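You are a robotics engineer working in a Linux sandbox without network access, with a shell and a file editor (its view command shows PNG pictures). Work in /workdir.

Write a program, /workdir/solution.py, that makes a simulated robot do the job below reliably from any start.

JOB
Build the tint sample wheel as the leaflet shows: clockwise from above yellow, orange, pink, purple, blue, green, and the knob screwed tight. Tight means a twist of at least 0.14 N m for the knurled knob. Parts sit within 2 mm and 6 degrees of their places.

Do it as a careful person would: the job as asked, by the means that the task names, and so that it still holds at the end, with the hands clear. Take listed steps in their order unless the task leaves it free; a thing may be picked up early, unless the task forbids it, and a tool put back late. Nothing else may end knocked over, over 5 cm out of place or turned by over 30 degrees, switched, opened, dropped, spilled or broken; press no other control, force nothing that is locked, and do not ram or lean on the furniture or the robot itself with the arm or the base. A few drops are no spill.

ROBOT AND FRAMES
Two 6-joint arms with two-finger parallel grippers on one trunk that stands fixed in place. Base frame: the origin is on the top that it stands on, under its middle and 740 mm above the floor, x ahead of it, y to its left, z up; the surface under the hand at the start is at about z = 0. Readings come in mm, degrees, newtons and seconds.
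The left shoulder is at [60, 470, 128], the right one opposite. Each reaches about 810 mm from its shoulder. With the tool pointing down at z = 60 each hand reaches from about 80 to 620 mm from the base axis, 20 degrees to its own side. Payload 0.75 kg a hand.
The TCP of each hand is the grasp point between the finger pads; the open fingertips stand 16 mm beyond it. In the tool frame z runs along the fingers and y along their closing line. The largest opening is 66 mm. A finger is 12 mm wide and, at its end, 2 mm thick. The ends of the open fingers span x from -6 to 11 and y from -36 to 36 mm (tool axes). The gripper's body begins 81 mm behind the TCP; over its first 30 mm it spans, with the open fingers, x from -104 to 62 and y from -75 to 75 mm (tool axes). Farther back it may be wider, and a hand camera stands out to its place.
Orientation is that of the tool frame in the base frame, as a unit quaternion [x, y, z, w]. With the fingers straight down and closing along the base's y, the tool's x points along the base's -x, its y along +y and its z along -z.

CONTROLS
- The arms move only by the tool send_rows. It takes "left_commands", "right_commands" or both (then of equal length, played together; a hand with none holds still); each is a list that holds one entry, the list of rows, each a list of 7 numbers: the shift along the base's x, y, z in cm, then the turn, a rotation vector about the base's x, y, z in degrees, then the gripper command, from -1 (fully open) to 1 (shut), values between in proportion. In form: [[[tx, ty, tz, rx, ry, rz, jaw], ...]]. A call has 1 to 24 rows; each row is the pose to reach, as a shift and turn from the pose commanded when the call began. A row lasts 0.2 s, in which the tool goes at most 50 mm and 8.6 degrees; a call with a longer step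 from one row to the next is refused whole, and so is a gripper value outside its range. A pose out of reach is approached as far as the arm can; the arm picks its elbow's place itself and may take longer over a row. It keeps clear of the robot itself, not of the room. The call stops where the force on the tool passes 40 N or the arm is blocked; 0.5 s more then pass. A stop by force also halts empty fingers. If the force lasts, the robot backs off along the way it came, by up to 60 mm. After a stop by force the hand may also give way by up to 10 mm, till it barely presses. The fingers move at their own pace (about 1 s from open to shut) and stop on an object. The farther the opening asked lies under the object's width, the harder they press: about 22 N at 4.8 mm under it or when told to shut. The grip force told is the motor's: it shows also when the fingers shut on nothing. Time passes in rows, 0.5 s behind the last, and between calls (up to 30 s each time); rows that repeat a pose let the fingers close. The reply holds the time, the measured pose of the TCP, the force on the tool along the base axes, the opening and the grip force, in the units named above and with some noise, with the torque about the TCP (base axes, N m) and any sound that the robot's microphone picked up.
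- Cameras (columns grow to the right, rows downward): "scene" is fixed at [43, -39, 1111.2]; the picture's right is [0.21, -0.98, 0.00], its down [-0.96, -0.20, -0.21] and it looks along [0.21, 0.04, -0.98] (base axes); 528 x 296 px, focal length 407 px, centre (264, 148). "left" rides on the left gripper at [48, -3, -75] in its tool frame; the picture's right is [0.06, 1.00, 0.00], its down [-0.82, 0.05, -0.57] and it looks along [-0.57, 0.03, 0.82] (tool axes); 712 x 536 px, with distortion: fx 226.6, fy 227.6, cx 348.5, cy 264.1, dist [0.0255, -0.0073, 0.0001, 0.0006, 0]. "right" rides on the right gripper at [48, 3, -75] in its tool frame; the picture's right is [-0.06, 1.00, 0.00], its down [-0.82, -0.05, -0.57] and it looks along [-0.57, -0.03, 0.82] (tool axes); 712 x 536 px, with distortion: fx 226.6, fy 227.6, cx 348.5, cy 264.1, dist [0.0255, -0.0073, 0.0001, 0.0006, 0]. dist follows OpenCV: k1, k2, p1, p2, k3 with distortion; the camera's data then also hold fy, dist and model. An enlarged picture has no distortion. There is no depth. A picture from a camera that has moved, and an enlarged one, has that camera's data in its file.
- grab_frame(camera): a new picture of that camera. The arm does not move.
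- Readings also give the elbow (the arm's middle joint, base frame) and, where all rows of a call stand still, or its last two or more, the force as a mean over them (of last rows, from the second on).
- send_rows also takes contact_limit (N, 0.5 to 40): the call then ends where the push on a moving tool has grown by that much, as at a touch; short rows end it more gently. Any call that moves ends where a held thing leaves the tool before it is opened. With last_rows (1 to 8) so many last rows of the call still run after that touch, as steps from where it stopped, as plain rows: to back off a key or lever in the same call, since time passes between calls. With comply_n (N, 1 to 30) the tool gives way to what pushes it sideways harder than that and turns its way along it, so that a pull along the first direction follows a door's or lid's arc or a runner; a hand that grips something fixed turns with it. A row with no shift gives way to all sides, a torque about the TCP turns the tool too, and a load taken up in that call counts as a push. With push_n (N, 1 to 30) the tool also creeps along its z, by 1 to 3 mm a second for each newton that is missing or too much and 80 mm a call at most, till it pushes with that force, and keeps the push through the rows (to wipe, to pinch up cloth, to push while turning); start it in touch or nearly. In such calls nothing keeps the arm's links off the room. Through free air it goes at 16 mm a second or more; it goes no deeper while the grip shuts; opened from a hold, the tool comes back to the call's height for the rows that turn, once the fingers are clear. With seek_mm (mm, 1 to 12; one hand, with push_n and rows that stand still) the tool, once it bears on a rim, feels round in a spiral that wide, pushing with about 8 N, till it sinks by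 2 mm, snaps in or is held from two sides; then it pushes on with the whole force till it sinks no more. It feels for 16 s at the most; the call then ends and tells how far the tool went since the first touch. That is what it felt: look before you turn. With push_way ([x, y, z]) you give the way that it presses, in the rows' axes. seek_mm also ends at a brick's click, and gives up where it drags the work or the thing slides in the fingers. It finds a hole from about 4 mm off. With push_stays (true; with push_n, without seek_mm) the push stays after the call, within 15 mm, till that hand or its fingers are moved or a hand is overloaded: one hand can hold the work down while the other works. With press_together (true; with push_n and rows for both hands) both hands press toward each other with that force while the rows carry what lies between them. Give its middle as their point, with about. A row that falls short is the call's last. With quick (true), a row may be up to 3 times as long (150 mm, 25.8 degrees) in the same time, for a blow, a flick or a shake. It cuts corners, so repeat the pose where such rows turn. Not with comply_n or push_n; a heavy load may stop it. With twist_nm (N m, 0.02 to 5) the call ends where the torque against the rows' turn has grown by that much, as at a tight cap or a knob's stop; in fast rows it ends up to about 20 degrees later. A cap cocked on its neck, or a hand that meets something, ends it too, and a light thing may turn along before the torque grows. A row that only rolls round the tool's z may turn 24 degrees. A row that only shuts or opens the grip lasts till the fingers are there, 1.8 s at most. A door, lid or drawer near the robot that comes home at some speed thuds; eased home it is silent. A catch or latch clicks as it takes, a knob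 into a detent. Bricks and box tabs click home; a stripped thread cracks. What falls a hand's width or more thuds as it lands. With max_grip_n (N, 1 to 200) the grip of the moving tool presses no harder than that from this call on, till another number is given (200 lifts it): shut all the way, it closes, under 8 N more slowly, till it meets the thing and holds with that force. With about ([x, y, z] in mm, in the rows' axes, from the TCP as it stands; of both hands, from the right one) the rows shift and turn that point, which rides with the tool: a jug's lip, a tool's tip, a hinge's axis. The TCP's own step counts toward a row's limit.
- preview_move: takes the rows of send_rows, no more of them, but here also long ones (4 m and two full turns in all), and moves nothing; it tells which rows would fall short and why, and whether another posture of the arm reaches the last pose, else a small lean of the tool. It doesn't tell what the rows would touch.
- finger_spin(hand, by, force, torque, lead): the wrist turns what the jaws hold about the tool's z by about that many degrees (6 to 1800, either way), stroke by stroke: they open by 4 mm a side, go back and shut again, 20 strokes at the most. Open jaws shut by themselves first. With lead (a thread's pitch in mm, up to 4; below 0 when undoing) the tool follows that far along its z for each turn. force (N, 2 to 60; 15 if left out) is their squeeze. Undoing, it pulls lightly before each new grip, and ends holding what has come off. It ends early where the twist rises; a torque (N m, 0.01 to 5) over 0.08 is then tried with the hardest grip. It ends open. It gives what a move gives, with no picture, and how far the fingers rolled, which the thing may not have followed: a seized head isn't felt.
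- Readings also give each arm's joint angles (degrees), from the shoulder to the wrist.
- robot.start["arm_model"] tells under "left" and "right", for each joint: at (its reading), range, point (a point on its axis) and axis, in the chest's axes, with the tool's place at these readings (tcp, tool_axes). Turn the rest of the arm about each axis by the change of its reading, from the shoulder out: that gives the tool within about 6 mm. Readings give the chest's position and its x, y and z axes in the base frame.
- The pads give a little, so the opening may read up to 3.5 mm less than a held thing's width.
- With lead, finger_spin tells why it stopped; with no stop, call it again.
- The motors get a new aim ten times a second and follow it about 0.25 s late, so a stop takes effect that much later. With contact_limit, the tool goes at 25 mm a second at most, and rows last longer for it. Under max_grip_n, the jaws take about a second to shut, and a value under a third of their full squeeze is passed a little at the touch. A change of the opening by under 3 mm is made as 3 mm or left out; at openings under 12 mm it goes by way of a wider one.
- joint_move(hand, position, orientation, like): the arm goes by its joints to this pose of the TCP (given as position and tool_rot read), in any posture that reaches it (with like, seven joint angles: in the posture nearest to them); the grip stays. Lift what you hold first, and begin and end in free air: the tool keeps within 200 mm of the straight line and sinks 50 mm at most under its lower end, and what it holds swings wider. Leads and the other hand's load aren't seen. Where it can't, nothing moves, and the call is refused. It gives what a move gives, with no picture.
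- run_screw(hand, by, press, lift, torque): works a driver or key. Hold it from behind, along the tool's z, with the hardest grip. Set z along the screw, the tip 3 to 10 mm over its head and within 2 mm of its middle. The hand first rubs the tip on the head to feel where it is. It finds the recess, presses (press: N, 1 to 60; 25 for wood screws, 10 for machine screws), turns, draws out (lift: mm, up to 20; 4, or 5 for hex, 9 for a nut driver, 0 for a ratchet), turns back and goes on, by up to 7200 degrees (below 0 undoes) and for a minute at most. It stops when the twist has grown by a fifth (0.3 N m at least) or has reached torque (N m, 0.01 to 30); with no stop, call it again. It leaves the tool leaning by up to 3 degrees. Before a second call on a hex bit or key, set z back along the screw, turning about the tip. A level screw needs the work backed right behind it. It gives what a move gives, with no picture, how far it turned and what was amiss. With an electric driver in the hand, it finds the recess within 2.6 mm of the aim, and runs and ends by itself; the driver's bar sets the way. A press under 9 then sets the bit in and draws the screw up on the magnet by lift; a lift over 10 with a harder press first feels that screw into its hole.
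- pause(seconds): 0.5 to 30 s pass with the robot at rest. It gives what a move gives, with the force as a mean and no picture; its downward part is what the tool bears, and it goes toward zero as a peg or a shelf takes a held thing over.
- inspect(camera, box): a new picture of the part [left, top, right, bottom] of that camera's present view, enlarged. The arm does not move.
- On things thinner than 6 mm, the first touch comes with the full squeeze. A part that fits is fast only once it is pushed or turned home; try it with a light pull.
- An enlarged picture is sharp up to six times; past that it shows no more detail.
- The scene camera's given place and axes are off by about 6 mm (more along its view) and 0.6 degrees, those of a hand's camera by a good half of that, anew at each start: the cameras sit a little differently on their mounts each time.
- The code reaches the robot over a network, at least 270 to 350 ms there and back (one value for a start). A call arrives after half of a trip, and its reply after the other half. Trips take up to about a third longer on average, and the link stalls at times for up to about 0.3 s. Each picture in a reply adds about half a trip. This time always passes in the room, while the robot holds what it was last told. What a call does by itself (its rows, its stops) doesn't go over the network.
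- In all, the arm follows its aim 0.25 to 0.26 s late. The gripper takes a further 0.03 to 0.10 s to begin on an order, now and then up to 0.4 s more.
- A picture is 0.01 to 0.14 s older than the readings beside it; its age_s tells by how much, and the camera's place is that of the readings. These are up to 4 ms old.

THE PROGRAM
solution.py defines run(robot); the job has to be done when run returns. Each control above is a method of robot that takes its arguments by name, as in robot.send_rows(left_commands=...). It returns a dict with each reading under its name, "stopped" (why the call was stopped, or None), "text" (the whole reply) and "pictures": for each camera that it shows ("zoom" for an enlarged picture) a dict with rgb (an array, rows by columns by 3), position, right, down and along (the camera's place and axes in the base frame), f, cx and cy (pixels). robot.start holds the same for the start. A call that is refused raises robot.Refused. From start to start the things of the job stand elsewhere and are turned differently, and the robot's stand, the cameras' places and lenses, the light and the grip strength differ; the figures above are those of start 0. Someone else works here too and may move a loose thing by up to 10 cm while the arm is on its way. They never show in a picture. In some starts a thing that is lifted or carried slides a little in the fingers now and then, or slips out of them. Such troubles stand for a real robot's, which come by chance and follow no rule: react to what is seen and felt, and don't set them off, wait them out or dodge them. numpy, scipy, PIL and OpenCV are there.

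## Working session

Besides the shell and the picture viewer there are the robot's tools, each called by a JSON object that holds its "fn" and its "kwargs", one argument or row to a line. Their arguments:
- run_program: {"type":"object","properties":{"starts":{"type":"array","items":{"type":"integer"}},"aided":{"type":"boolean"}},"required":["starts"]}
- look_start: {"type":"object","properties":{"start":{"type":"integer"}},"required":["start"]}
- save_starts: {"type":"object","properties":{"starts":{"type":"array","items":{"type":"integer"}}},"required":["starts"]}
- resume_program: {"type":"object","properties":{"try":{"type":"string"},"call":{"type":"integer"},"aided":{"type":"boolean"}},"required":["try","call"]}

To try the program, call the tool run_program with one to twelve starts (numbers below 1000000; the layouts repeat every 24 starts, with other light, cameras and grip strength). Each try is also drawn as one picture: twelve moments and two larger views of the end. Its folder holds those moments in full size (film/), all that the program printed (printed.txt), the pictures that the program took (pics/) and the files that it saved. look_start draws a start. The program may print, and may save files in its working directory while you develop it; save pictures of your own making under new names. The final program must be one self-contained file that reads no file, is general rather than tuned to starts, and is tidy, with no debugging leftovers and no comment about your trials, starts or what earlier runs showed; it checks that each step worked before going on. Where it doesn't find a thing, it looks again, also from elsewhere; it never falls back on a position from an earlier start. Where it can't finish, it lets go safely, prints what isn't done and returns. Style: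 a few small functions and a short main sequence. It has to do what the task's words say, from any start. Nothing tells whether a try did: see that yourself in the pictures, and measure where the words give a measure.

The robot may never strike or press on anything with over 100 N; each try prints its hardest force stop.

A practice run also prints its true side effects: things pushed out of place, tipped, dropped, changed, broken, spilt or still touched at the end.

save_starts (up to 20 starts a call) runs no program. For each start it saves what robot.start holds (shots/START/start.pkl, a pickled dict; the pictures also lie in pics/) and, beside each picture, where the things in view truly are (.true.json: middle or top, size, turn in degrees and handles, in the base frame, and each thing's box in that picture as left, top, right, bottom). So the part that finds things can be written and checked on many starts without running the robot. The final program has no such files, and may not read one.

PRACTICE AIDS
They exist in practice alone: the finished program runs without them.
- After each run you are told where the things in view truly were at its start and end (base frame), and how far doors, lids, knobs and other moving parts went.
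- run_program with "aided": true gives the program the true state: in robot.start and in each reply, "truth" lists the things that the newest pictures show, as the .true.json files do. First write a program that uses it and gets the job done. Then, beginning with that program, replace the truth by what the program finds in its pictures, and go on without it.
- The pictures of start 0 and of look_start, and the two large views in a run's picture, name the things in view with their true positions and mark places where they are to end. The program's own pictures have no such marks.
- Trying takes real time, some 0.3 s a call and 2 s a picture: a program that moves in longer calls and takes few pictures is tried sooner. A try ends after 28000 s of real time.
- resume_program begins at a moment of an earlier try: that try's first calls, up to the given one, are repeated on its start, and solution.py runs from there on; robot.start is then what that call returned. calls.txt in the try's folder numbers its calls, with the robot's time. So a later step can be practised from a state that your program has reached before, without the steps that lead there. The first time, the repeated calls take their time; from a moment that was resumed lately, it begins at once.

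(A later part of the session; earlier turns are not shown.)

View /tmp/a.png

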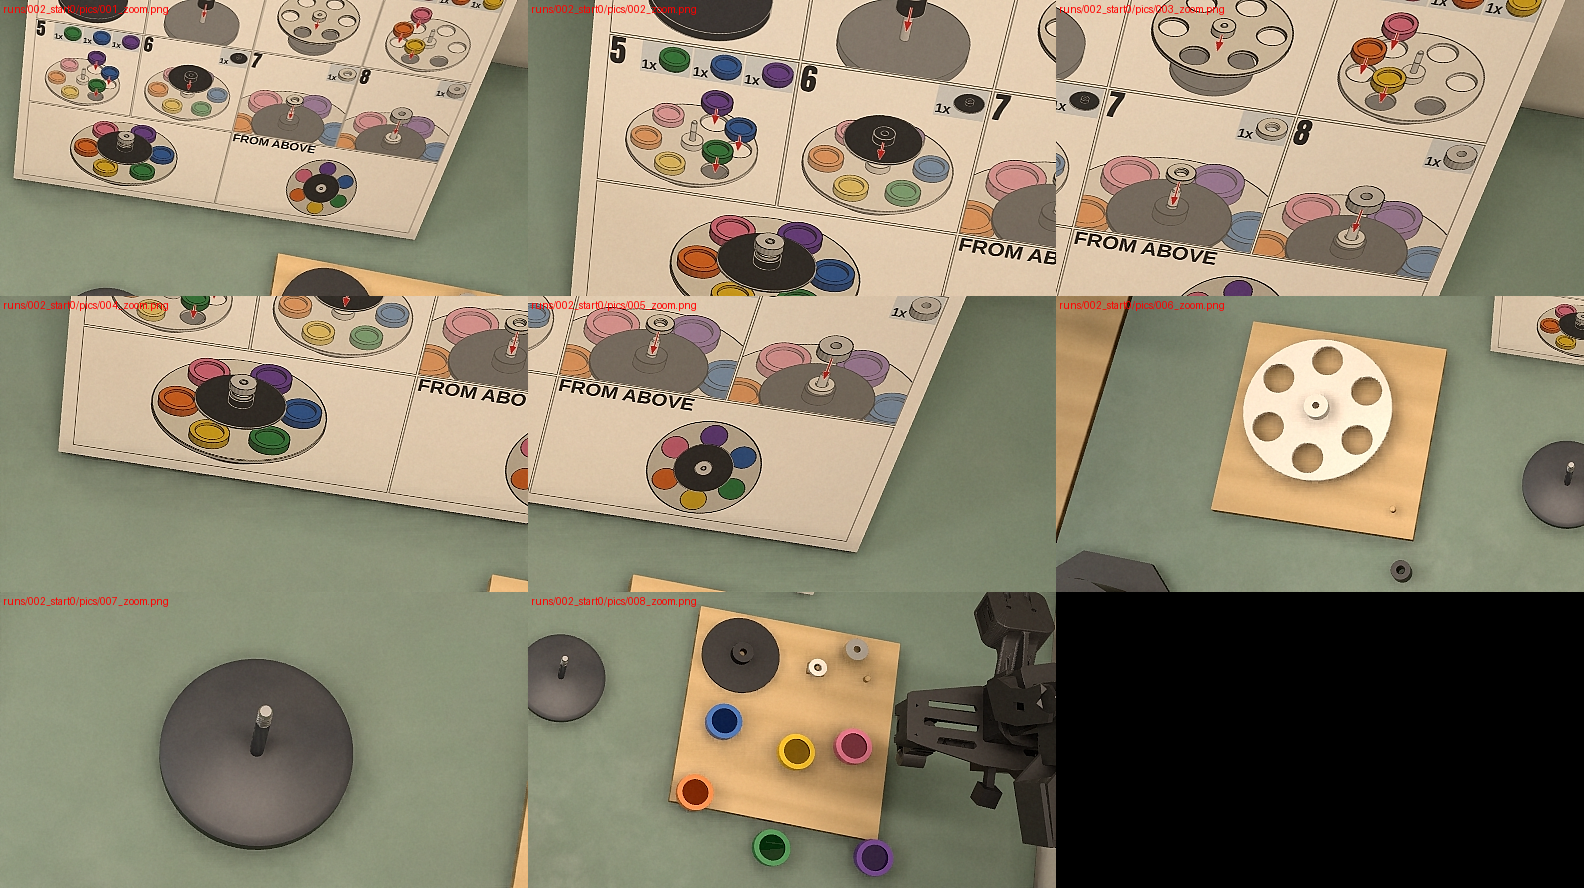

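View /tmp/b.png

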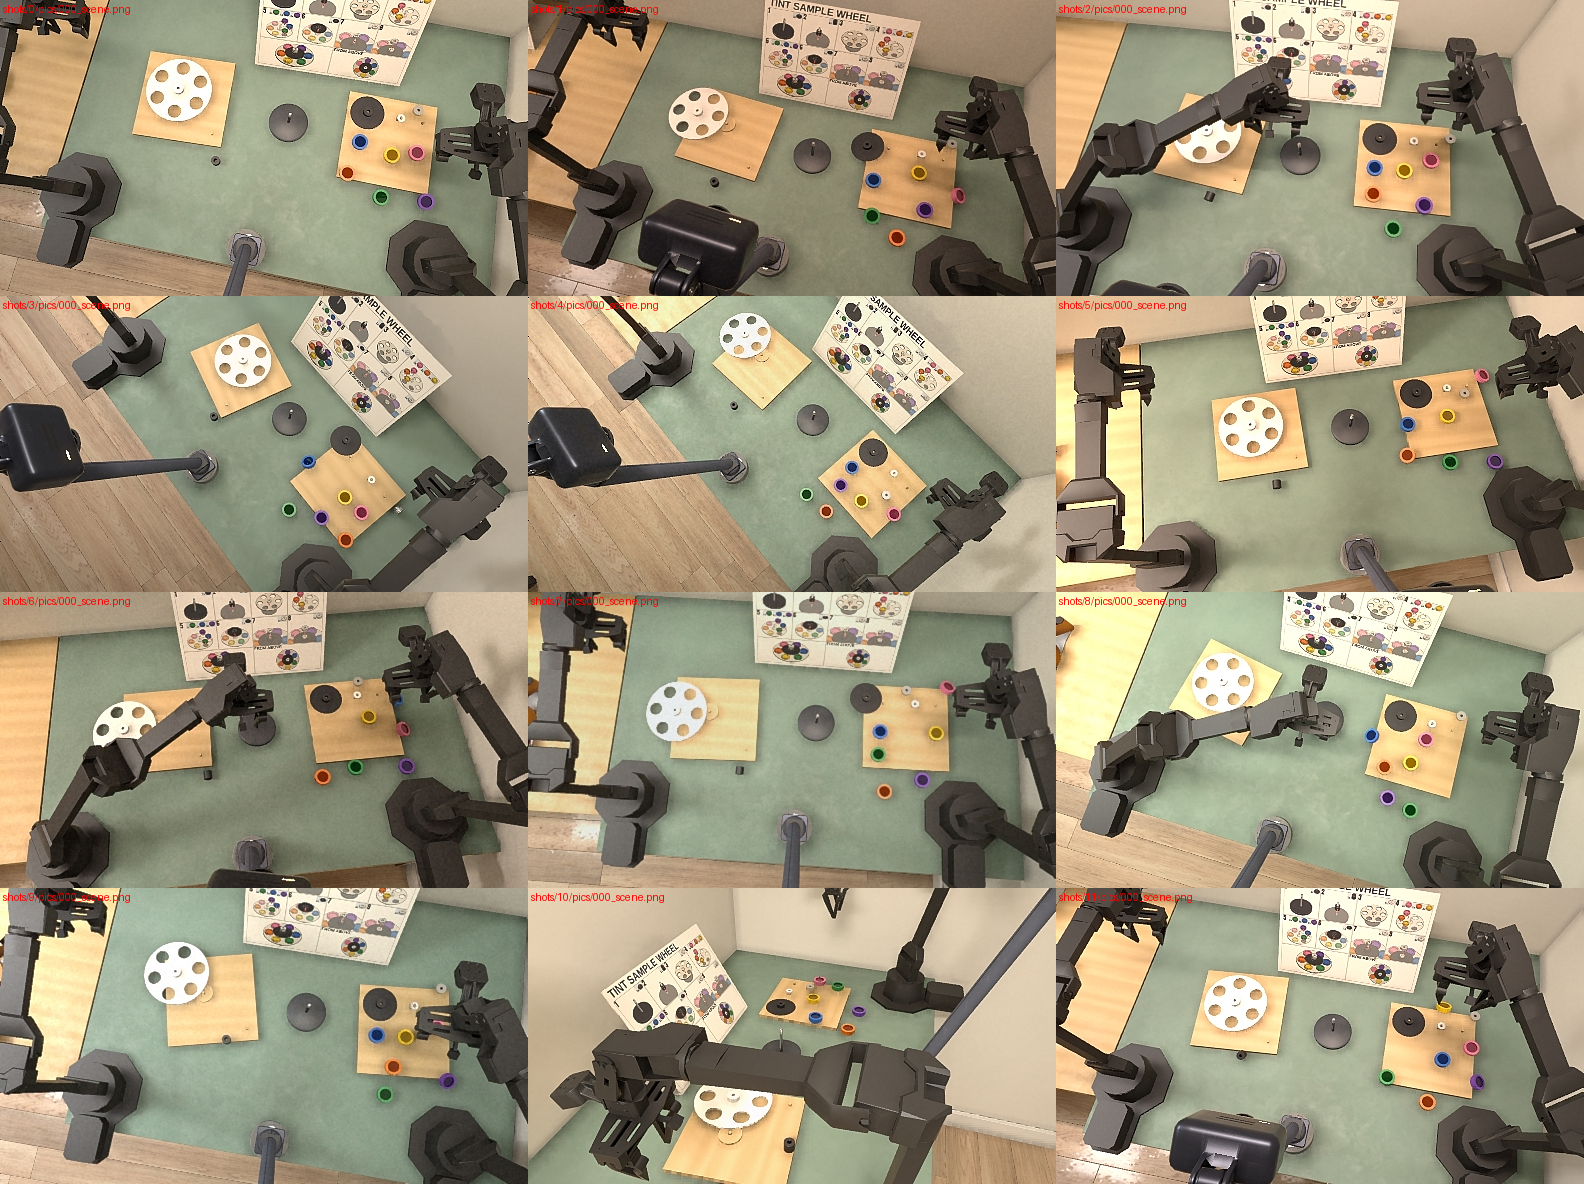

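```bash
cd /workdir; cat > /tmp/t.py <<'EOF'
import pickle,json,glob
for s in range(12):
    st=pickle.load(open(f'shots/{s}/start.pkl','rb'))
    T={}
    for f in glob.glob(f'shots/{s}/pics/*.true.json'):
        for t in json.load(open(f))['things']: T[t['name']]=t
    print('==',s, st['left_position'],st['left_tool_rot'],st['right_position'],st['right_tool_rot'],st['chest position'], st['pictures']['scene']['position'], st['pictures']['scene']['f'], st['pictures']['scene']['rgb'].shape, st['pictures']['left']['f'],st['pictures']['right']['f'])
    for n in sorted(T):
        t=T[n]; print('   ',n[:14].ljust(14),[int(c) for c in t['centre']],t['yaw'],'tilt',t['tilt'],t['foot_top_z'], {k:v for k,v in t.items() if k not in('name','centre','size','yaw','tilt','foot_top_z','box')} or '')
EOF
python3 /tmp/t.py
```

```text
== 0 [395.7, 471.8, 278.7] [-0.001, 1.0, -0.001, -0.01] [278.0, -395.2, 285.8] [0.004, 1.0, -0.004, -0.008] [0.1, 0.3, 128.0] [  43.   -39.  1111.2] 406.6 (296, 528, 3) 226.6 226.6
    blue sample le [339, -247, 21] -90.0 tilt 0 [12.0, 29.0] 
    green sample l [202, -327, 9] 89.0 tilt 0 [0.0, 17.0] 
    keeper disc    [429, -257, 20] -90.0 tilt 0 [12.0, 28.0] 
    knurled knob   [460, -393, 20] -22.0 tilt 0 [12.0, 27.0] 
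    left tint whee [372, 256, 12] -87.0 tilt 0 [0.0, 24.0] 
    lens wheel     [389, 275, 27] -87.0 tilt 0 [18.0, 36.0] 
    nylon washer   [429, -350, 22] -90.0 tilt 0 [19.0, 24.0] 
    orange sample  [247, -226, 21] -56.0 tilt 0 [12.0, 29.0] 
    pink sample le [339, -403, 21] -90.0 tilt 0 [12.0, 29.0] 
    purple sample  [215, -446, 11] 19.0 tilt 10 [-2.0, 24.0] 
    right tint whe [359, -325, 12] -90.0 tilt 0 [0.0, 23.0] 
    spacer sleeve  [212, 130, 11] -64.0 tilt 0 [0.0, 22.0] 
    yellow sample  [319, -337, 21] 28.0 tilt 0 [12.0, 29.0] 
== 1 [395.6, 468.4, 260.9] [0.0, 1.0, 0.001, -0.01] [278.8, -372.9, 268.8] [-0.003, 1.0, -0.004, -0.007] [0.0, 0.1, 128.0] [-175.7 -117.5 1076.2] 406.6 (296, 528, 3) 226.6 226.6
    blue sample le [267, -227, 21] 11.0 tilt 0 [12.0, 29.0] 
    green sample l [170, -240, 15] 109.0 tilt 24 [-4.0, 34.0] 
    keeper disc    [372, -194, 19] -180.0 tilt 14 [0.0, 38.0] 
    knurled knob   [430, -431, 20] -138.0 tilt 0 [12.0, 27.0] 
    left tint whee [328, 210, 12] -95.0 tilt 0 [0.0, 24.0] 
    lens wheel     [365, 323, 21] -59.0 tilt 4 [3.0, 40.0] 
    nylon washer   [379, -350, 22] -90.0 tilt 0 [19.0, 24.0] 
    orange sample  [125, -313, 9] -149.0 tilt 0 [0.0, 17.0] 
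    pink sample le [278, -459, 17] -16.0 tilt 33 [-6.0, 39.0] 
    purple sample  [214, -374, 21] 132.0 tilt 0 [12.0, 29.0] 
    right tint whe [309, -325, 12] -90.0 tilt 0 [0.0, 23.0] 
    spacer sleeve  [163, 205, 11] 86.0 tilt 0 [0.0, 22.0] 
    wheel foot     [309, -45, 45] -90.0 tilt 0 [0.0, 90.0] 
    yellow sample  [317, -347, 21] 63.0 tilt 0 [12.0, 29.0] 
== 2 [287.1, -3.1, 209.5] [0.004, 1.0, 0.01, -0.005] [313.6, -356.1, 294.4] [-0.001, 1.0, -0.004, -0.009] [0.1, -0.2, 127.9] [ -84.  -136.2 1047.7] 406.6 (296, 528, 3) 226.6 226.6
    blue sample le [289, -247, 21] -90.0 tilt 0 [12.0, 29.0] 
    green sample l [135, -304, 9] -68.0 tilt 0 [0.0, 17.0] 
    keeper disc    [379, -257, 20] -90.0 tilt 0 [12.0, 28.0] 
    knurled knob   [395, -448, 20] 127.0 tilt 0 [12.0, 27.0] 
    left tint whee [324, 201, 12] -98.0 tilt 0 [0.0, 24.0] 
    lens wheel     [344, 216, 27] -98.0 tilt 0 [18.0, 36.0] 
    nylon washer   [379, -350, 22] -90.0 tilt 0 [19.0, 24.0] 
    orange sample  [217, -247, 21] -90.0 tilt 0 [12.0, 29.0] 
    pink sample le [326, -395, 21] -116.0 tilt 0 [12.0, 29.0] 
    purple sample  [201, -379, 21] 134.0 tilt 0 [12.0, 29.0] 
    right tint whe [309, -325, 12] -90.0 tilt 0 [0.0, 23.0] 
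    spacer sleeve  [167, 176, 12] -102.0 tilt 90 [-5.0, 28.0] 
    tint wheel lea [579, -45, 133] -90.0 tilt 0 [0.0, 265.0] 
    wheel foot     [309, -45, 45] -90.0 tilt 0 [0.0, 90.0] 
    yellow sample  [289, -325, 21] -90.0 tilt 0 [12.0, 29.0] 
== 3 [394.3, 471.1, 202.0] [0.001, 1.0, 0.0, -0.01] [337.7, -443.0, 330.5] [-0.001, 1.0, 0.0, -0.008] [0.1, -0.0, 128.0] [  37.  -251.4 1128.3] 364.8 (296, 528, 3) 226.6 226.6
    blue sample le [266, -192, 17] 29.0 tilt 35 [-7.0, 41.0] 
    green sample l [128, -264, 9] 139.0 tilt 0 [0.0, 17.0] 
    keeper disc    [401, -209, 20] -33.0 tilt 0 [12.0, 28.0] 
    knurled knob   [383, -465, 14] -2.0 tilt 90 [-3.0, 30.0] 
    left tint whee [290, 185, 12] -103.0 tilt 0 [0.0, 24.0] 
    lens wheel     [312, 198, 27] -103.0 tilt 0 [18.0, 36.0] 
    nylon washer   [379, -350, 22] -90.0 tilt 0 [19.0, 24.0] 
    orange sample  [201, -433, 21] 158.0 tilt 0 [12.0, 29.0] 
    pink sample le [289, -403, 21] -90.0 tilt 0 [12.0, 29.0] 
    purple sample  [187, -341, 21] -44.0 tilt 0 [12.0, 29.0] 
    red tape gun   [223, 829, 29] 10.0 tilt 0 [0.0, 58.0] {'handles': [[134.0, 796.0, 29.0]]}
    right tint whe [309, -325, 12] -90.0 tilt 0 [0.0, 23.0] 
    spacer sleeve  [125, 107, 11] 23.0 tilt 0 [0.0, 22.0] 
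    yellow sample  [280, -339, 21] -36.0 tilt 0 [12.0, 29.0] 
== 4 [395.3, 469.9, 236.3] [0.004, 1.0, 0.002, -0.009] [333.3, -482.7, 243.4] [-0.004, 1.0, -0.001, -0.009] [0.1, 0.0, 128.1] [  31.7 -263.4 1103.3] 338.3 (296, 528, 3) 226.6 226.6
    blue sample le [294, -251, 21] -90.0 tilt 0 [12.0, 29.0] 
    green sample l [126, -220, 9] -106.0 tilt 0 [0.0, 17.0] 
    keeper disc    [384, -261, 20] -90.0 tilt 0 [12.0, 28.0] 
    knurled knob   [315, -387, 20] 169.0 tilt 0 [12.0, 27.0] 
    left tint whee [313, 230, 12] -84.0 tilt 0 [0.0, 24.0] 
    lens wheel     [335, 350, 21] 0.0 tilt 4 [5.0, 37.0] 
    nylon washer   [384, -354, 22] -90.0 tilt 0 [19.0, 24.0] 
    orange sample  [138, -301, 9] -22.0 tilt 0 [0.0, 17.0] 
    pink sample le [292, -445, 21] 79.0 tilt 0 [12.0, 29.0] 
    purple sample  [227, -270, 21] 13.0 tilt 0 [12.0, 29.0] 
    red tape gun   [223, 829, 29] 10.0 tilt 0 [0.0, 58.0] {'handles': [[134.0, 796.0, 29.0]]}
    right tint whe [314, -329, 12] -90.0 tilt 0 [0.0, 23.0] 
    spacer sleeve  [138, 168, 11] 86.0 tilt 0 [0.0, 22.0] 
    yellow sample  [242, -349, 21] -118.0 tilt 0 [12.0, 29.0] 
== 5 [396.0, 468.8, 269.3] [-0.001, 1.0, 0.001, -0.01] [279.7, -393.5, 276.5] [-0.001, 1.0, -0.004, -0.008] [-0.1, 0.1, 128.2] [ -71.4  118.2 1110. ] 406.6 (296, 528, 3) 226.6 226.6
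    blue sample le [333, -207, 21] 52.0 tilt 0 [12.0, 29.0] 
    green sample l [206, -300, 9] -169.0 tilt 0 [0.0, 17.0] 
    keeper disc    [429, -257, 20] -90.0 tilt 0 [12.0, 28.0] 
    knurled knob   [402, -395, 20] 48.0 tilt 0 [12.0, 27.0] 
    left tint whee [383, 219, 12] -90.0 tilt 0 [0.0, 24.0] 
    lens wheel     [400, 237, 27] -90.0 tilt 0 [18.0, 36.0] 
    nylon washer   [429, -350, 22] -90.0 tilt 0 [19.0, 24.0] 
    orange sample  [244, -188, 15] 176.0 tilt 25 [-3.0, 33.0] 
    pink sample le [454, -467, 14] -111.0 tilt 22 [-4.0, 33.0] 
    purple sample  [188, -425, 9] -26.0 tilt 0 [0.0, 17.0] 
    red tape gun   [273, 829, 29] 10.0 tilt 0 [0.0, 58.0] {'handles': [[184.0, 796.0, 29.0]]}
    right tint whe [359, -325, 12] -90.0 tilt 0 [0.0, 23.0] 
    spacer sleeve  [222, 186, 12] 89.0 tilt 90 [-2.0, 26.0] 
    wheel foot     [359, -45, 45] -90.0 tilt 0 [0.0, 90.0] 
    yellow sample  [339, -325, 21] -90.0 tilt 0 [12.0, 29.0] 
== 6 [287.6, -0.9, 210.0] [0.004, 1.0, 0.011, -0.005] [292.3, -391.1, 246.7] [0.0, 1.0, -0.003, -0.009] [0.1, 0.1, 127.9] [-110.7  -12.  1080.1] 406.6 (296, 528, 3) 226.6 226.6
    blue sample le [407, -462, 15] 129.0 tilt 27 [-6.0, 37.0] 
    green sample l [211, -305, 9] 81.0 tilt 0 [0.0, 17.0] 
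    keeper disc    [429, -257, 20] -90.0 tilt 0 [12.0, 28.0] 
    knurled knob   [473, -360, 20] -9.0 tilt 0 [12.0, 27.0] 
    left tint whee [382, 215, 12] -90.0 tilt 0 [0.0, 24.0] 
    lens wheel     [387, 332, 21] 52.0 tilt 4 [3.0, 40.0] 
    nylon washer   [429, -350, 22] -90.0 tilt 0 [19.0, 24.0] 
    orange sample  [192, -210, 9] -120.0 tilt 0 [0.0, 17.0] 
    pink sample le [308, -460, 16] -82.0 tilt 31 [-3.0, 36.0] 
    purple sample  [199, -447, 9] -150.0 tilt 0 [0.0, 17.0] 
    right tint whe [359, -325, 12] -90.0 tilt 0 [0.0, 23.0] 
    spacer sleeve  [230, 103, 12] -87.0 tilt 90 [-2.0, 26.0] 
    tint wheel lea [632, -58, 133] -91.0 tilt 0 [0.0, 265.0] 
    wheel foot     [359, -45, 45] -90.0 tilt 0 [0.0, 90.0] 
    yellow sample  [354, -368, 21] -141.0 tilt 0 [12.0, 29.0] 
== 7 [396.0, 469.6, 283.1] [0.003, 1.0, 0.001, -0.01] [282.4, -390.0, 290.1] [-0.001, 1.0, -0.004, -0.008] [0.0, 0.2, 127.9] [3.1000e+00 6.0000e-01 1.1683e+03] 406.6 (296, 528, 3) 226.6 226.6
    blue sample le [290, -232, 21] -89.0 tilt 0 [12.0, 29.0] 
    green sample l [222, -228, 21] 114.0 tilt 0 [12.0, 29.0] 
    keeper disc    [393, -190, 20] 139.0 tilt 0 [12.0, 28.0] 
    knurled knob   [421, -308, 20] -13.0 tilt 0 [12.0, 27.0] 
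    left tint whee [304, 254, 12] -88.0 tilt 0 [0.0, 24.0] 
    lens wheel     [316, 372, 21] 56.0 tilt 4 [3.0, 39.0] 
    nylon washer   [382, -334, 22] -89.0 tilt 0 [19.0, 24.0] 
    orange sample  [118, -250, 9] 127.0 tilt 0 [0.0, 17.0] 
    pink sample le [439, -431, 15] -172.0 tilt 27 [-6.0, 37.0] 
    purple sample  [158, -358, 9] 164.0 tilt 0 [0.0, 17.0] 
    right tint whe [311, -310, 12] -89.0 tilt 0 [0.0, 23.0] 
    spacer sleeve  [152, 168, 12] 89.0 tilt 90 [-5.0, 28.0] 
    wheel foot     [309, -45, 45] -90.0 tilt 0 [0.0, 90.0] 
    yellow sample  [295, -394, 21] -71.0 tilt 0 [12.0, 29.0] 
== 8 [287.6, -8.2, 211.3] [0.003, 1.0, 0.008, -0.004] [347.6, -441.9, 296.7] [-0.001, 1.0, -0.002, -0.009] [0.0, -0.1, 127.9] [  98.3 -112.8 1108.2] 378.3 (296, 528, 3) 226.6 226.6
    blue sample le [346, -192, 17] 178.0 tilt 35 [-3.0, 37.0] 
    green sample l [170, -349, 9] -32.0 tilt 0 [0.0, 17.0] 
    keeper disc    [429, -257, 20] -90.0 tilt 0 [12.0, 28.0] 
    knurled knob   [475, -426, 20] -167.0 tilt 0 [12.0, 27.0] 
    left tint whee [360, 266, 12] -101.0 tilt 0 [0.0, 24.0] 
    lens wheel     [381, 280, 27] -101.0 tilt 0 [18.0, 36.0] 
    nylon washer   [429, -350, 22] -90.0 tilt 0 [19.0, 24.0] 
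    orange sample  [267, -247, 21] -90.0 tilt 0 [12.0, 29.0] 
    pink sample le [378, -343, 21] 79.0 tilt 0 [12.0, 29.0] 
    purple sample  [186, -279, 9] 108.0 tilt 0 [0.0, 17.0] 
    right tint whe [359, -325, 12] -90.0 tilt 0 [0.0, 23.0] 
    spacer sleeve  [248, 264, 23] 53.0 tilt 0 [12.0, 34.0] 
    tint wheel lea [628, -61, 133] -91.0 tilt 0 [0.0, 265.0] 
    wheel foot     [359, -45, 45] -90.0 tilt 0 [0.0, 90.0] 
    yellow sample  [299, -316, 21] 12.0 tilt 0 [12.0, 29.0] 
== 9 [396.4, 469.9, 289.2] [0.003, 1.0, 0.0, -0.01] [288.4, -303.9, 296.7] [-0.002, 1.0, -0.005, -0.008] [-0.0, -0.0, 128.1] [  92.3   25.2 1116.7] 400.8 (296, 528, 3) 226.6 226.6
    blue sample le [323, -243, 21] -85.0 tilt 0 [12.0, 29.0] 
    green sample l [168, -287, 9] -148.0 tilt 0 [0.0, 17.0] 
    keeper disc    [413, -244, 20] -85.0 tilt 0 [12.0, 28.0] 
    knurled knob   [482, -403, 20] -70.0 tilt 0 [12.0, 27.0] 
    left tint whee [351, 225, 12] -76.0 tilt 0 [0.0, 24.0] 
    lens wheel     [409, 333, 23] 141.0 tilt 3 [8.0, 39.0] 
    nylon washer   [422, -337, 22] -85.0 tilt 0 [19.0, 24.0] 
    orange sample  [244, -296, 21] -179.0 tilt 0 [12.0, 29.0] 
    pink sample le [371, -401, 21] -173.0 tilt 0 [12.0, 29.0] 
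    purple sample  [233, -446, 16] -97.0 tilt 30 [-7.0, 38.0] 
    right tint whe [350, -318, 12] -85.0 tilt 0 [0.0, 23.0] 
    spacer sleeve  [244, 159, 23] 47.0 tilt 0 [12.0, 34.0] 
    wheel foot     [359, -45, 45] -90.0 tilt 0 [0.0, 90.0] 
    yellow sample  [330, -320, 21] -85.0 tilt 0 [12.0, 29.0] 
== 10 [394.7, 470.4, 202.3] [0.003, 1.0, 0.001, -0.009] [291.3, -334.4, 323.0] [0.0, 1.0, -0.004, -0.007] [-0.1, 0.0, 128.0] [103.  775.4 708.5] 394.4 (296, 528, 3) 226.6 226.6
    blue sample le [305, -220, 21] 176.0 tilt 0 [12.0, 29.0] 
    green sample l [278, -431, 21] 140.0 tilt 0 [12.0, 29.0] 
    keeper disc    [429, -257, 20] -90.0 tilt 0 [12.0, 28.0] 
    knurled knob   [368, -395, 20] -115.0 tilt 0 [12.0, 27.0] 
    left tint whee [358, 246, 12] -84.0 tilt 0 [0.0, 24.0] 
    lens wheel     [408, 169, 23] 99.0 tilt 3 [9.0, 37.0] 
    nylon washer   [429, -350, 22] -90.0 tilt 0 [19.0, 24.0] 
    orange sample  [201, -205, 9] 102.0 tilt 0 [0.0, 17.0] 
    pink sample le [346, -448, 21] 87.0 tilt 0 [12.0, 29.0] 
    purple sample  [185, -315, 9] -126.0 tilt 0 [0.0, 17.0] 
    red tape gun   [273, 829, 29] 10.0 tilt 0 [0.0, 58.0] {'handles': [[184.0, 796.0, 29.0]]}
    right tint whe [359, -325, 12] -90.0 tilt 0 [0.0, 23.0] 
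    spacer sleeve  [242, 261, 23] -76.0 tilt 0 [12.0, 34.0] 
    wheel foot     [359, -45, 45] -90.0 tilt 0 [0.0, 90.0] 
    yellow sample  [339, -325, 21] -90.0 tilt 0 [12.0, 29.0] 
== 11 [394.3, 470.5, 201.5] [0.003, 1.0, 0.002, -0.01] [289.3, -302.7, 329.8] [-0.002, 1.0, -0.006, -0.006] [-0.1, -0.2, 128.0] [-154.9  -95.6 1082.9] 406.6 (296, 528, 3) 226.6 226.6
    blue sample le [276, -360, 21] -57.0 tilt 0 [12.0, 29.0] 
    green sample l [196, -215, 21] 77.0 tilt 0 [12.0, 29.0] 
    keeper disc    [379, -257, 20] -90.0 tilt 0 [12.0, 28.0] 
    knurled knob   [428, -443, 20] 176.0 tilt 0 [12.0, 27.0] 
    left tint whee [322, 232, 12] -85.0 tilt 0 [0.0, 24.0] 
    lens wheel     [339, 251, 27] -85.0 tilt 0 [18.0, 36.0] 
    nylon washer   [379, -350, 22] -90.0 tilt 0 [19.0, 24.0] 
    orange sample  [151, -332, 9] 29.0 tilt 0 [0.0, 17.0] 
    pink sample le [326, -437, 21] 176.0 tilt 0 [12.0, 29.0] 
    purple sample  [231, -459, 16] -132.0 tilt 32 [-7.0, 40.0] 
    red tape gun   [223, 829, 29] 10.0 tilt 0 [0.0, 58.0] {'handles': [[134.0, 796.0, 29.0]]}
    right tint whe [309, -325, 12] -90.0 tilt 0 [0.0, 23.0] 
    spacer sleeve  [185, 193, 16] -80.0 tilt 34 [-1.0, 33.0] 
    wheel foot     [309, -45, 45] -90.0 tilt 0 [0.0, 90.0] 
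    yellow sample  [442, -353, 17] 175.0 tilt 34 [-3.0, 37.0] 
```

```bash
cd /workdir; cat > solution.py <<'EOF'
import time, numpy as np
from scipy.spatial.transform import Rotation as Rot
def run(robot):
    st=robot.start
    t0=time.time()
    def show(r,tag):
        print('-----',tag, round(time.time()-t0,1), list(r.keys()), list(r['pictures'].keys()))
        print(r['text'])
    def rows(d,rv=(0,0,0),n=10,jaw=-1):
        return [[[*(np.array(d)/10*k/n),*(np.array(rv)*k/n),jaw] for k in range(1,n+1)]]
    r=robot.send_rows(left_commands=rows([-60,-190,-130]),right_commands=rows([30,70,-130])); show(r,'move')
    r=robot.pause(seconds=1); show(r,'pause')
    r=robot.grab_frame(camera='left'); show(r,'grab')
    r=robot.inspect(camera='left',box=[200,0,500,225]); show(r,'insp')
    r=robot.preview_move(right_commands=rows([0,300,-100],[0,0,90])); print(r)
    r=robot.preview_move(right_commands=rows([0,300,-100],[90,0,0])); print(r)
    r=robot.send_rows(right_commands=rows([0.2,0,0],n=1)); show(r,'small')
    for k in range(6):
        r=robot.send_rows(right_commands=rows([1,0,0],n=1)); print(r['t'],r['right_position'],r['right_tool_rot'],r['right_force'],round(time.time()-t0,1))
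    for k in range(8):
        r=robot.send_rows(right_commands=rows([-1,0,0],n=1)); print(r['t'],r['right_position'],r['right_tool_rot'],r['right_force'],round(time.time()-t0,1))
    for k in range(8):
        r=robot.send_rows(right_commands=rows([0,1,0],n=1)); print(r['t'],r['right_position'],r['right_tool_rot'],r['right_force'],round(time.time()-t0,1))
    for k in range(8):
        r=robot.send_rows(right_commands=rows([0,-1,0],n=1)); print(r['t'],r['right_position'],r['right_tool_rot'],r['right_force'],round(time.time()-t0,1))
    r=robot.joint_move(hand='right',position=[330,-50,170],orientation=[0,1,0,0]); show(r,'jm')
    r=robot.grab_frame(camera='right')
EOF
```

```text
(no output)
```

{"fn": "run_program", "kwargs": {
  "starts": [0],
  "aided": true
}}

```text
start 0: the program ran to its end; ended at 41 s after 39 calls; force stops 0; side effects: none; picture: runs/003_start0/film.png
truly, at the start (base frame, mm): spacer sleeve middle [212.0, 130.0, 11.0], turned -64.0 degrees; lens wheel middle [389.0, 275.0, 27.0], turned -87.0 degrees; yellow sample lens middle [319.0, -337.0, 21.0], turned 28.0 degrees; orange sample lens middle [247.0, -226.0, 21.0], turned -56.0 degrees; pink sample lens middle [339.0, -403.0, 21.0], turned -90.0 degrees; purple sample lens middle [215.0, -446.0, 11.0], turned 19.0 degrees; blue sample lens middle [339.0, -247.0, 21.0], turned -90.0 degrees; green sample lens middle [202.0, -327.0, 9.0], turned 89.0 degrees; keeper disc middle [429.0, -257.0, 20.0], turned -90.0 degrees; nylon washer middle [429.0, -350.0, 22.0], turned -90.0 degrees; knurled knob middle [460.0, -393.0, 20.0], turned -22.0 degrees; right tint wheel parts board middle [359.0, -325.0, 12.0], turned -90.0 degrees; left tint wheel parts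 board middle [372.0, 256.0, 12.0], turned -87.0 degrees
truly, at the end (base frame, mm): spacer sleeve middle [212.0, 130.0, 11.0], turned -64.0 degrees; lens wheel middle [389.0, 275.0, 27.0], turned -87.0 degrees; yellow sample lens middle [319.0, -337.0, 21.0], turned 28.0 degrees; orange sample lens middle [247.0, -226.0, 21.0], turned -56.0 degrees; pink sample lens middle [339.0, -403.0, 21.0], turned -90.0 degrees; blue sample lens middle [339.0, -247.0, 21.0], turned -90.0 degrees; green sample lens middle [202.0, -327.0, 9.0], turned 89.0 degrees; keeper disc middle [429.0, -257.0, 20.0], turned -90.0 degrees; nylon washer middle [429.0, -350.0, 22.0], turned -90.0 degrees; knurled knob middle [460.0, -393.0, 20.0], turned -22.0 degrees; left tint wheel parts board middle [372.0, 256.0, 12.0], turned -87.0 degrees; wheel foot middle [359.0, -45.0, 45.0], turned -90.0 degrees; tint wheel leaflet middle [617.0, -124.0, 133.0], turned -88.0 degrees; right tint wheel parts board middle [359.0, -325.0, 12.0], turned -90.0 degrees
-0.006, -0.009] [5.3, 2.5, 0.7] 13.0
20.6 [308.6, -326.6, 154.0] [0.005, 1.0, -0.006, -0.009] [6.5, 2.0, -0.5] 13.6
21.7 [307.5, -327.0, 154.6] [0.005, 1.0, -0.005, -0.008] [5.1, 2.1, 0.6] 14.2
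22.7 [306.9, -326.4, 154.3] [0.005, 1.0, -0.006, -0.009] [3.0, 0.0, -0.2] 15.1
23.8 [306.7, -326.1, 154.3] [0.005, 1.0, -0.006, -0.009] [1.5, -0.5, -1.7] 15.7
24.8 [305.6, -324.7, 154.8] [0.004, 1.0, -0.006, -0.009] [1.3, -0.8, -0.7] 16.4
25.9 [305.1, -323.9, 154.8] [0.004, 1.0, -0.006, -0.009] [-2.0, -1.5, -1.5] 17.0
27.0 [305.1, -323.8, 154.9] [0.004, 1.0, -0.006, -0.009] [-0.8, -1.9, -0.8] 17.6
28.0 [304.6, -323.0, 155.0] [0.004, 1.0, -0.006, -0.009] [-2.1, -2.0, -1.1] 18.4
29.0 [304.2, -322.1, 154.9] [0.004, 1.0, -0.006, -0.009] [-2.9, -2.3, -1.7] 19.0
30.1 [303.5, -320.5, 154.7] [0.005, 1.0, -0.006, -0.009] [-2.3, -3.4, -1.1] 19.6
31.1 [303.6, -320.4, 154.7] [0.005, 1.0, -0.006, -0.009] [-3.4, -3.2, -0.9] 20.1
32.2 [303.7, -320.3, 154.7] [0.005, 1.0, -0.006, -0.009] [-0.8, -0.8, -0.3] 20.8
33.2 [303.7, -320.2, 154.8] [0.005, 1.0, -0.006, -0.009] [-0.1, 0.4, 0.2] 21.6
34.2 [304.4, -320.5, 155.0] [0.004, 1.0, -0.005, -0.008] [0.3, 1.4, 1.4] 22.3
35.3 [304.5, -320.5, 154.9] [0.004, 1.0, -0.005, -0.008] [1.0, 1.7, 1.6] 22.9
36.3 [305.1, -321.9, 154.7] [0.004, 1.0, -0.005, -0.008] [4.5, 3.4, 0.5] 23.5
37.3 [305.4, -322.3, 154.8] [0.004, 1.0, -0.005, -0.008] [3.5, 3.5, 0.9] 24.1
38.4 [305.5, -323.0, 154.6] [0.004, 1.0, -0.005, -0.008] [2.9, 3.5, 0.5] 24.8
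----- jm 26.1 ['stopped', 'text', 't', 'left_position', 'left_tool_rot', 'left_force', 'left_moment', 'left_width', 'left_grasp_force', 'left_joint angles', 'left_elbow', 'right_position', 'right_tool_rot', 'right_force', 'right_moment', 'right_width', 'right_grasp_force', 'right_joint angles', 'right_elbow', 'chest position', 'chest axes', 'truth', 'pictures'] []
t: 40.5
left_position: [334.4, 282.7, 149.8]
left_tool_rot: [0.0, 1.0, 0.004, -0.007]
left_force: [-0.9, 0.0, 0.3]
left_moment: [0.01, 0.01, -0.05]
left_width: 65.9
left_grasp_force: 0.1
left_joint angles: [34.2, -2.4, 0.0, 108.1, 0.1, 75.3, 34.2]
left_elbow: [99.1, 443.9, 430.0]
right_position: [329.9, -53.2, 160.4]
right_tool_rot: [0.0, 1.0, -0.011, -0.008]
right_force: [-5.4, -9.3, -3.7]
right_moment: [0.06, -0.09, 0.08]
right_width: 65.9
right_grasp_force: 0.1
right_joint angles: [57.1, 30.2, 0.0, 59.4, 0.0, 92.1, 57.0]
right_elbow: [169.8, -300.0, 357.9]
chest position: [0.1, 0.3, 128.0]
chest axes: [[1.0, 0.0, 0.0], [0.0, 1.0, 0.0], [0.0, 0.0, 1.0]]
```

```bash
cd /workdir; d=$(ls -d runs/* | tail -1); cat $d/printed.txt; ls $d/pics; cat $d/calls.txt | head -20
```

```text
----- move 1.4 ['stopped', 'text', 't', 'left_position', 'left_tool_rot', 'left_force', 'left_moment', 'left_width', 'left_grasp_force', 'left_joint angles', 'left_elbow', 'right_position', 'right_tool_rot', 'right_force', 'right_moment', 'right_width', 'right_grasp_force', 'right_joint angles', 'right_elbow', "left joints allow a turn about the tool's z of", "right joints allow a turn about the tool's z of", 'chest position', 'chest axes', 'truth', 'pictures'] []
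t: 2.7
left_position: [336.2, 283.2, 153.2]
left_tool_rot: [0.0, 1.0, 0.002, -0.004]
left_force: [1.4, 0.2, 3.4]
left_moment: [0.03, 0.03, -0.08]
left_width: 65.9
left_grasp_force: 0.2
left_joint angles: [34.0, -2.7, 0.0, 107.7, 0.1, 75.5, 33.9]
left_elbow: [97.9, 445.1, 430.0]
right_position: [307.7, -326.8, 158.8]
right_tool_rot: [0.005, 1.0, -0.003, -0.003]
right_force: [-0.1, -0.1, 3.1]
right_moment: [-0.04, 0.09, 0.1]
right_width: 65.9
right_grasp_force: 0.2
right_joint angles: [30.1, -11.7, 0.0, 116.3, -0.1, 75.9, 30.7]
right_elbow: [58.2, -471.0, 434.0]
left joints allow a turn about the tool's z of: [210.0, -140.0]
right joints allow a turn about the tool's z of: [140.0, -200.0]
chest position: [0.1, 0.3, 128.0]
chest axes: [[1.0, 0.0, 0.0], [0.0, 1.0, 0.0], [0.0, 0.0, 1.0]]
----- pause 2.3 ['stopped', 'text', 't', 'left_position', 'left_tool_rot', 'left_force', 'left_mean force', 'left_moment', 'left_width', 'left_grasp_force', 'left_joint angles', 'left_elbow', 'right_position', 'right_tool_rot', 'right_force', 'right_mean force', 'right_moment', 'right_width', 'right_grasp_force', 'right_joint angles', 'right_elbow', 'chest position', 'chest axes', 'truth', 'pictures'] []
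t: 4.6
left_position: [336.3, 283.0, 152.5]
left_tool_rot: [-0.001, 1.0, 0.002, -0.004]
left_force: [0.3, 0.2, 2.4]
left_mean force: [0.87, 0.36, 2.73]
left_moment: [0.02, 0.04, -0.05]
left_width: 65.9
left_grasp_force: 0.0
left_joint angles: [34.0, -2.6, 0.0, 107.8, 0.1, 75.4, 34.0]
left_elbow: [98.1, 444.0, 429.9]
right_position: [307.6, -326.7, 158.1]
right_tool_rot: [0.005, 1.0, -0.004, -0.003]
right_force: [1.0, -0.7, 2.9]
right_mean force: [1.1, -0.55, 2.36]
right_moment: [-0.06, 0.08, 0.08]
right_width: 65.9
right_grasp_force: 0.0
right_joint angles: [30.1, -11.7, 0.0, 116.4, -0.1, 75.8, 30.7]
right_elbow: [58.2, -471.0, 434.0]
chest position: [0.1, 0.3, 128.0]
chest axes: [[1.0, 0.0, 0.0], [0.0, 1.0, 0.0], [0.0, 0.0, 1.0]]
----- grab 3.3 ['stopped', 'text', 'taken', 'truth', 'pictures'] ['left']
taken
----- insp 4.1 ['stopped', 'text', '2.40 times; it has an f, cx and cy of its own', 'truth', 'pictures'] ['zoom']
2.40 times; it has an f, cx and cy of its own
{'stopped': None, 'text': 'every row is in reach', 'every row is in reach': '', 'truth': [{'name': 'spacer sleeve', 'centre': [212.0, 130.0, 11.0], 'size': [24.0, 24.0, 22.0], 'yaw': -64.0, 'tilt': 0, 'foot_top_z': [0.0, 22.0]}, {'name': 'lens wheel', 'centre': [389.0, 275.0, 27.0], 'size': [184.0, 184.0, 18.0], 'yaw': -87.0, 'tilt': 0, 'foot_top_z': [18.0, 36.0]}, {'name': 'yellow sample lens', 'centre': [319.0, -337.0, 21.0], 'size': [43.0, 43.0, 17.0], 'yaw': 28.0, 'tilt': 0, 'foot_top_z': [12.0, 29.0]}, {'name': 'orange sample lens', 'centre': [247.0, -226.0, 21.0], 'size': [43.0, 43.0, 17.0], 'yaw': -56.0, 'tilt': 0, 'foot_top_z': [12.0, 29.0]}, {'name': 'pink sample lens', 'centre': [339.0, -403.0, 21.0], 'size': [43.0, 43.0, 17.0], 'yaw': -90.0, 'tilt': 0, 'foot_top_z': [12.0, 29.0]}, {'name': 'purple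 sample lens', 'centre': [215.0, -446.0, 11.0], 'size': [43.0, 43.0, 17.0], 'yaw': 19.0, 'tilt': 10, 'foot_top_z': [-2.0, 24.0]}, {'name': 'blue sample lens', 'centre': [339.0, -247.0, 21.0], 'size': [43.0, 43.0, 17.0], 'yaw': -90.0, 'tilt': 0, 'foot_top_z': [12.0, 29.0]}, {'name': 'green sample lens', 'centre': [202.0, -327.0, 9.0], 'size': [43.0, 43.0, 17.0], 'yaw': 89.0, 'tilt': 0, 'foot_top_z': [0.0, 17.0]}, {'name': 'keeper disc', 'centre': [429.0, -257.0, 20.0], 'size': [96.0, 96.0, 16.0], 'yaw': -90.0, 'tilt': 0, 'foot_top_z': [12.0, 28.0]}, {'name': 'nylon washer', 'centre': [429.0, -350.0, 22.0], 'size': [22.0, 22.0, 5.0], 'yaw': -90.0, 'tilt': 0, 'foot_top_z': [19.0, 24.0]}, {'name': 'knurled knob', 'centre': [460.0, -393.0, 20.0], 'size': [28.0, 28.0, 15.0], 'yaw': -22.0, 'tilt': 0, 'foot_top_z': [12.0, 27.0]}, {'name': 'left tint wheel parts board', 'centre': [372.0, 256.0, 12.0], 'size': [250.0, 250.0, 24.0], 'yaw': -87.0, 'tilt': 0, 'foot_top_z': [0.0, 24.0]}, {'name': 'right tint wheel parts board', 'centre': [359.0, -325.0, 12.0], 'size': [250.0, 250.0, 23.0], 'yaw': -90.0, 'tilt': 0, 'foot_top_z': [0.0, 23.0]}, {'name': 'wheel foot', 'centre': [359.0, -45.0, 45.0], 'size': [110.0, 110.0, 90.0], 'yaw': -90.0, 'tilt': 0, 'foot_top_z': [0.0, 90.0]}, {'name': 'tint wheel leaflet', 'centre': [617.0, -124.0, 133.0], 'size': [420.0, 193.0, 265.0], 'yaw': -88.0, 'tilt': 0, 'foot_top_z': [0.0, 265.0]}], 'pictures': {}}
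{'stopped': None, 'text': 'every row is in reach', 'every row is in reach': '', 'truth': [{'name': 'spacer sleeve', 'centre': [212.0, 130.0, 11.0], 'size': [24.0, 24.0, 22.0], 'yaw': -64.0, 'tilt': 0, 'foot_top_z': [0.0, 22.0]}, {'name': 'lens wheel', 'centre': [389.0, 275.0, 27.0], 'size': [184.0, 184.0, 18.0], 'yaw': -87.0, 'tilt': 0, 'foot_top_z': [18.0, 36.0]}, {'name': 'yellow sample lens', 'centre': [319.0, -337.0, 21.0], 'size': [43.0, 43.0, 17.0], 'yaw': 28.0, 'tilt': 0, 'foot_top_z': [12.0, 29.0]}, {'name': 'orange sample lens', 'centre': [247.0, -226.0, 21.0], 'size': [43.0, 43.0, 17.0], 'yaw': -56.0, 'tilt': 0, 'foot_top_z': [12.0, 29.0]}, {'name': 'pink sample lens', 'centre': [339.0, -403.0, 21.0], 'size': [43.0, 43.0, 17.0], 'yaw': -90.0, 'tilt': 0, 'foot_top_z': [12.0, 29.0]}, {'name': 'purple sample lens', 'centre': [215.0, -446.0, 11.0], 'size': [43.0, 43.0, 17.0], 'yaw': 19.0, 'tilt': 10, 'foot_top_z': [-2.0, 24.0]}, {'name': 'blue sample lens', 'centre': [339.0, -247.0, 21.0], 'size': [43.0, 43.0, 17.0], 'yaw': -90.0, 'tilt': 0, 'foot_top_z': [12.0, 29.0]}, {'name': 'green sample lens', 'centre': [202.0, -327.0, 9.0], 'size': [43.0, 43.0, 17.0], 'yaw': 89.0, 'tilt': 0, 'foot_top_z': [0.0, 17.0]}, {'name': 'keeper disc', 'centre': [429.0, -257.0, 20.0], 'size': [96.0, 96.0, 16.0], 'yaw': -90.0, 'tilt': 0, 'foot_top_z': [12.0, 28.0]}, {'name': 'nylon washer', 'centre': [429.0, -350.0, 22.0], 'size': [22.0, 22.0, 5.0], 'yaw': -90.0, 'tilt': 0, 'foot_top_z': [19.0, 24.0]}, {'name': 'knurled knob', 'centre': [460.0, -393.0, 20.0], 'size': [28.0, 28.0, 15.0], 'yaw': -22.0, 'tilt': 0, 'foot_top_z': [12.0, 27.0]}, {'name': 'left tint wheel parts board', 'centre': [372.0, 256.0, 12.0], 'size': [250.0, 250.0, 24.0], 'yaw': -87.0, 'tilt': 0, 'foot_top_z': [0.0, 24.0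]}, {'name': 'right tint wheel parts board', 'centre': [359.0, -325.0, 12.0], 'size': [250.0, 250.0, 23.0], 'yaw': -90.0, 'tilt': 0, 'foot_top_z': [0.0, 23.0]}, {'name': 'wheel foot', 'centre': [359.0, -45.0, 45.0], 'size': [110.0, 110.0, 90.0], 'yaw': -90.0, 'tilt': 0, 'foot_top_z': [0.0, 90.0]}, {'name': 'tint wheel leaflet', 'centre': [617.0, -124.0, 133.0], 'size': [420.0, 193.0, 265.0], 'yaw': -88.0, 'tilt': 0, 'foot_top_z': [0.0, 265.0]}], 'pictures': {}}
----- small 5.3 ['stopped', 'text', 't', 'left_position', 'left_tool_rot', 'left_force', 'left_moment', 'left_width', 'left_grasp_force', 'left_joint angles', 'left_elbow', 'right_position', 'right_tool_rot', 'right_force', 'right_moment', 'right_width', 'right_grasp_force', 'right_joint angles', 'right_elbow', "right joints allow a turn about the tool's z of", 'chest position', 'chest axes', 'truth', 'pictures'] []
t: 7.2
left_position: [336.0, 283.1, 152.1]
left_tool_rot: [-0.001, 1.0, 0.002, -0.004]
left_force: [0.3, 0.1, 2.1]
left_moment: [0.03, 0.05, -0.11]
left_width: 65.9
left_grasp_force: 0.1
left_joint angles: [34.1, -2.6, 0.0, 107.8, 0.1, 75.4, 34.1]
left_elbow: [98.1, 444.0, 429.9]
right_position: [307.3, -326.7, 157.7]
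right_tool_rot: [0.005, 1.0, -0.004, -0.004]
right_force: [0.8, -0.4, 1.5]
right_moment: [-0.02, 0.05, 0.08]
right_width: 65.9
right_grasp_force: 0.1
right_joint angles: [30.2, -11.7, 0.0, 116.4, -0.1, 75.8, 30.7]
right_elbow: [58.2, -471.0, 434.0]
right joints allow a turn about the tool's z of: [140.0, -200.0]
chest position: [0.1, 0.3, 128.0]
chest axes: [[1.0, 0.0, 0.0], [0.0, 1.0, 0.0], [0.0, 0.0, 1.0]]
8.3 [307.4, -326.7, 156.8] [0.005, 1.0, -0.004, -0.004] [-0.7, -1.1, 1.2] 5.9
9.3 [307.4, -327.0, 156.2] [0.005, 1.0, -0.004, -0.005] [-1.4, -1.3, 0.5] 6.4
10.3 [307.9, -326.6, 154.9] [0.005, 1.0, -0.005, -0.006] [-2.3, -0.6, -0.8] 7.1
11.3 [308.2, -326.3, 154.3] [0.005, 1.0, -0.006, -0.008] [-3.9, -1.1, -0.8] 7.7
12.3 [308.3, -326.3, 154.2] [0.005, 1.0, -0.006, -0.008] [-4.2, -1.1, -0.5] 8.5
13.3 [309.0, -326.3, 153.1] [0.004, 1.0, -0.007, -0.009] [-5.2, -1.0, -1.4] 9.1
14.4 [309.5, -326.3, 153.3] [0.004, 1.0, -0.006, -0.009] [-3.2, 0.0, -1.5] 9.7
15.5 [309.5, -326.2, 153.4] [0.004, 1.0, -0.006, -0.009] [-1.1, 0.5, -1.5] 10.3
16.5 [309.6, -326.2, 153.4] [0.004, 1.0, -0.006, -0.009] [0.4, 0.3, -0.4] 10.9
17.5 [309.5, -326.2, 153.4] [0.004, 1.0, -0.006, -0.009] [3.1, 1.8, -1.2] 11.7
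18.5 [309.5, -326.2, 153.4] [0.004, 1.0, -0.006, -0.009] [5.2, 1.8, 0.8] 12.3
19.6 [308.9, -326.5, 153.8] [0.004, 1.0, -0.006, -0.009] [5.3, 2.5, 0.7] 13.0
20.6 [308.6, -326.6, 154.0] [0.005, 1.0, -0.006, -0.009] [6.5, 2.0, -0.5] 13.6
21.7 [307.5, -327.0, 154.6] [0.005, 1.0, -0.005, -0.008] [5.1, 2.1, 0.6] 14.2
22.7 [306.9, -326.4, 154.3] [0.005, 1.0, -0.006, -0.009] [3.0, 0.0, -0.2] 15.1
23.8 [306.7, -326.1, 154.3] [0.005, 1.0, -0.006, -0.009] [1.5, -0.5, -1.7] 15.7
24.8 [305.6, -324.7, 154.8] [0.004, 1.0, -0.006, -0.009] [1.3, -0.8, -0.7] 16.4
25.9 [305.1, -323.9, 154.8] [0.004, 1.0, -0.006, -0.009] [-2.0, -1.5, -1.5] 17.0
27.0 [305.1, -323.8, 154.9] [0.004, 1.0, -0.006, -0.009] [-0.8, -1.9, -0.8] 17.6
28.0 [304.6, -323.0, 155.0] [0.004, 1.0, -0.006, -0.009] [-2.1, -2.0, -1.1] 18.4
29.0 [304.2, -322.1, 154.9] [0.004, 1.0, -0.006, -0.009] [-2.9, -2.3, -1.7] 19.0
30.1 [303.5, -320.5, 154.7] [0.005, 1.0, -0.006, -0.009] [-2.3, -3.4, -1.1] 19.6
31.1 [303.6, -320.4, 154.7] [0.005, 1.0, -0.006, -0.009] [-3.4, -3.2, -0.9] 20.1
32.2 [303.7, -320.3, 154.7] [0.005, 1.0, -0.006, -0.009] [-0.8, -0.8, -0.3] 20.8
33.2 [303.7, -320.2, 154.8] [0.005, 1.0, -0.006, -0.009] [-0.1, 0.4, 0.2] 21.6
34.2 [304.4, -320.5, 155.0] [0.004, 1.0, -0.005, -0.008] [0.3, 1.4, 1.4] 22.3
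35.3 [304.5, -320.5, 154.9] [0.004, 1.0, -0.005, -0.008] [1.0, 1.7, 1.6] 22.9
36.3 [305.1, -321.9, 154.7] [0.004, 1.0, -0.005, -0.008] [4.5, 3.4, 0.5] 23.5
37.3 [305.4, -322.3, 154.8] [0.004, 1.0, -0.005, -0.008] [3.5, 3.5, 0.9] 24.1
38.4 [305.5, -323.0, 154.6] [0.004, 1.0, -0.005, -0.008] [2.9, 3.5, 0.5] 24.8
----- jm 26.1 ['stopped', 'text', 't', 'left_position', 'left_tool_rot', 'left_force', 'left_moment', 'left_width', 'left_grasp_force', 'left_joint angles', 'left_elbow', 'right_position', 'right_tool_rot', 'right_force', 'right_moment', 'right_width', 'right_grasp_force', 'right_joint angles', 'right_elbow', 'chest position', 'chest axes', 'truth', 'pictures'] []
t: 40.5
left_position: [334.4, 282.7, 149.8]
left_tool_rot: [0.0, 1.0, 0.004, -0.007]
left_force: [-0.9, 0.0, 0.3]
left_moment: [0.01, 0.01, -0.05]
left_width: 65.9
left_grasp_force: 0.1
left_joint angles: [34.2, -2.4, 0.0, 108.1, 0.1, 75.3, 34.2]
left_elbow: [99.1, 443.9, 430.0]
right_position: [329.9, -53.2, 160.4]
right_tool_rot: [0.0, 1.0, -0.011, -0.008]
right_force: [-5.4, -9.3, -3.7]
right_moment: [0.06, -0.09, 0.08]
right_width: 65.9
right_grasp_force: 0.1
right_joint angles: [57.1, 30.2, 0.0, 59.4, 0.0, 92.1, 57.0]
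right_elbow: [169.8, -300.0, 357.9]
chest position: [0.1, 0.3, 128.0]
chest axes: [[1.0, 0.0, 0.0], [0.0, 1.0, 0.0], [0.0, 0.0, 1.0]]
000_left.json
000_left.png
000_right.json
000_right.png
000_scene.json
000_scene.png
003_left.json
003_left.png
004_zoom.json
004_zoom.png
046_right.json
046_right.png
1 2.7 s send_rows
2 4.6 s pause
3 4.9 s grab_frame
4 5.3 s inspect
5 5.9 s preview_move
6 6.2 s preview_move
7 7.2 s send_rows
8 8.3 s send_rows
9 9.3 s send_rows
10 10.3 s send_rows
11 11.3 s send_rows
12 12.3 s send_rows
13 13.3 s send_rows
14 14.4 s send_rows
15 15.5 s send_rows
16 16.5 s send_rows
17 17.5 s send_rows
18 18.5 s send_rows
19 19.6 s send_rows
20 20.6 s send_rows
```

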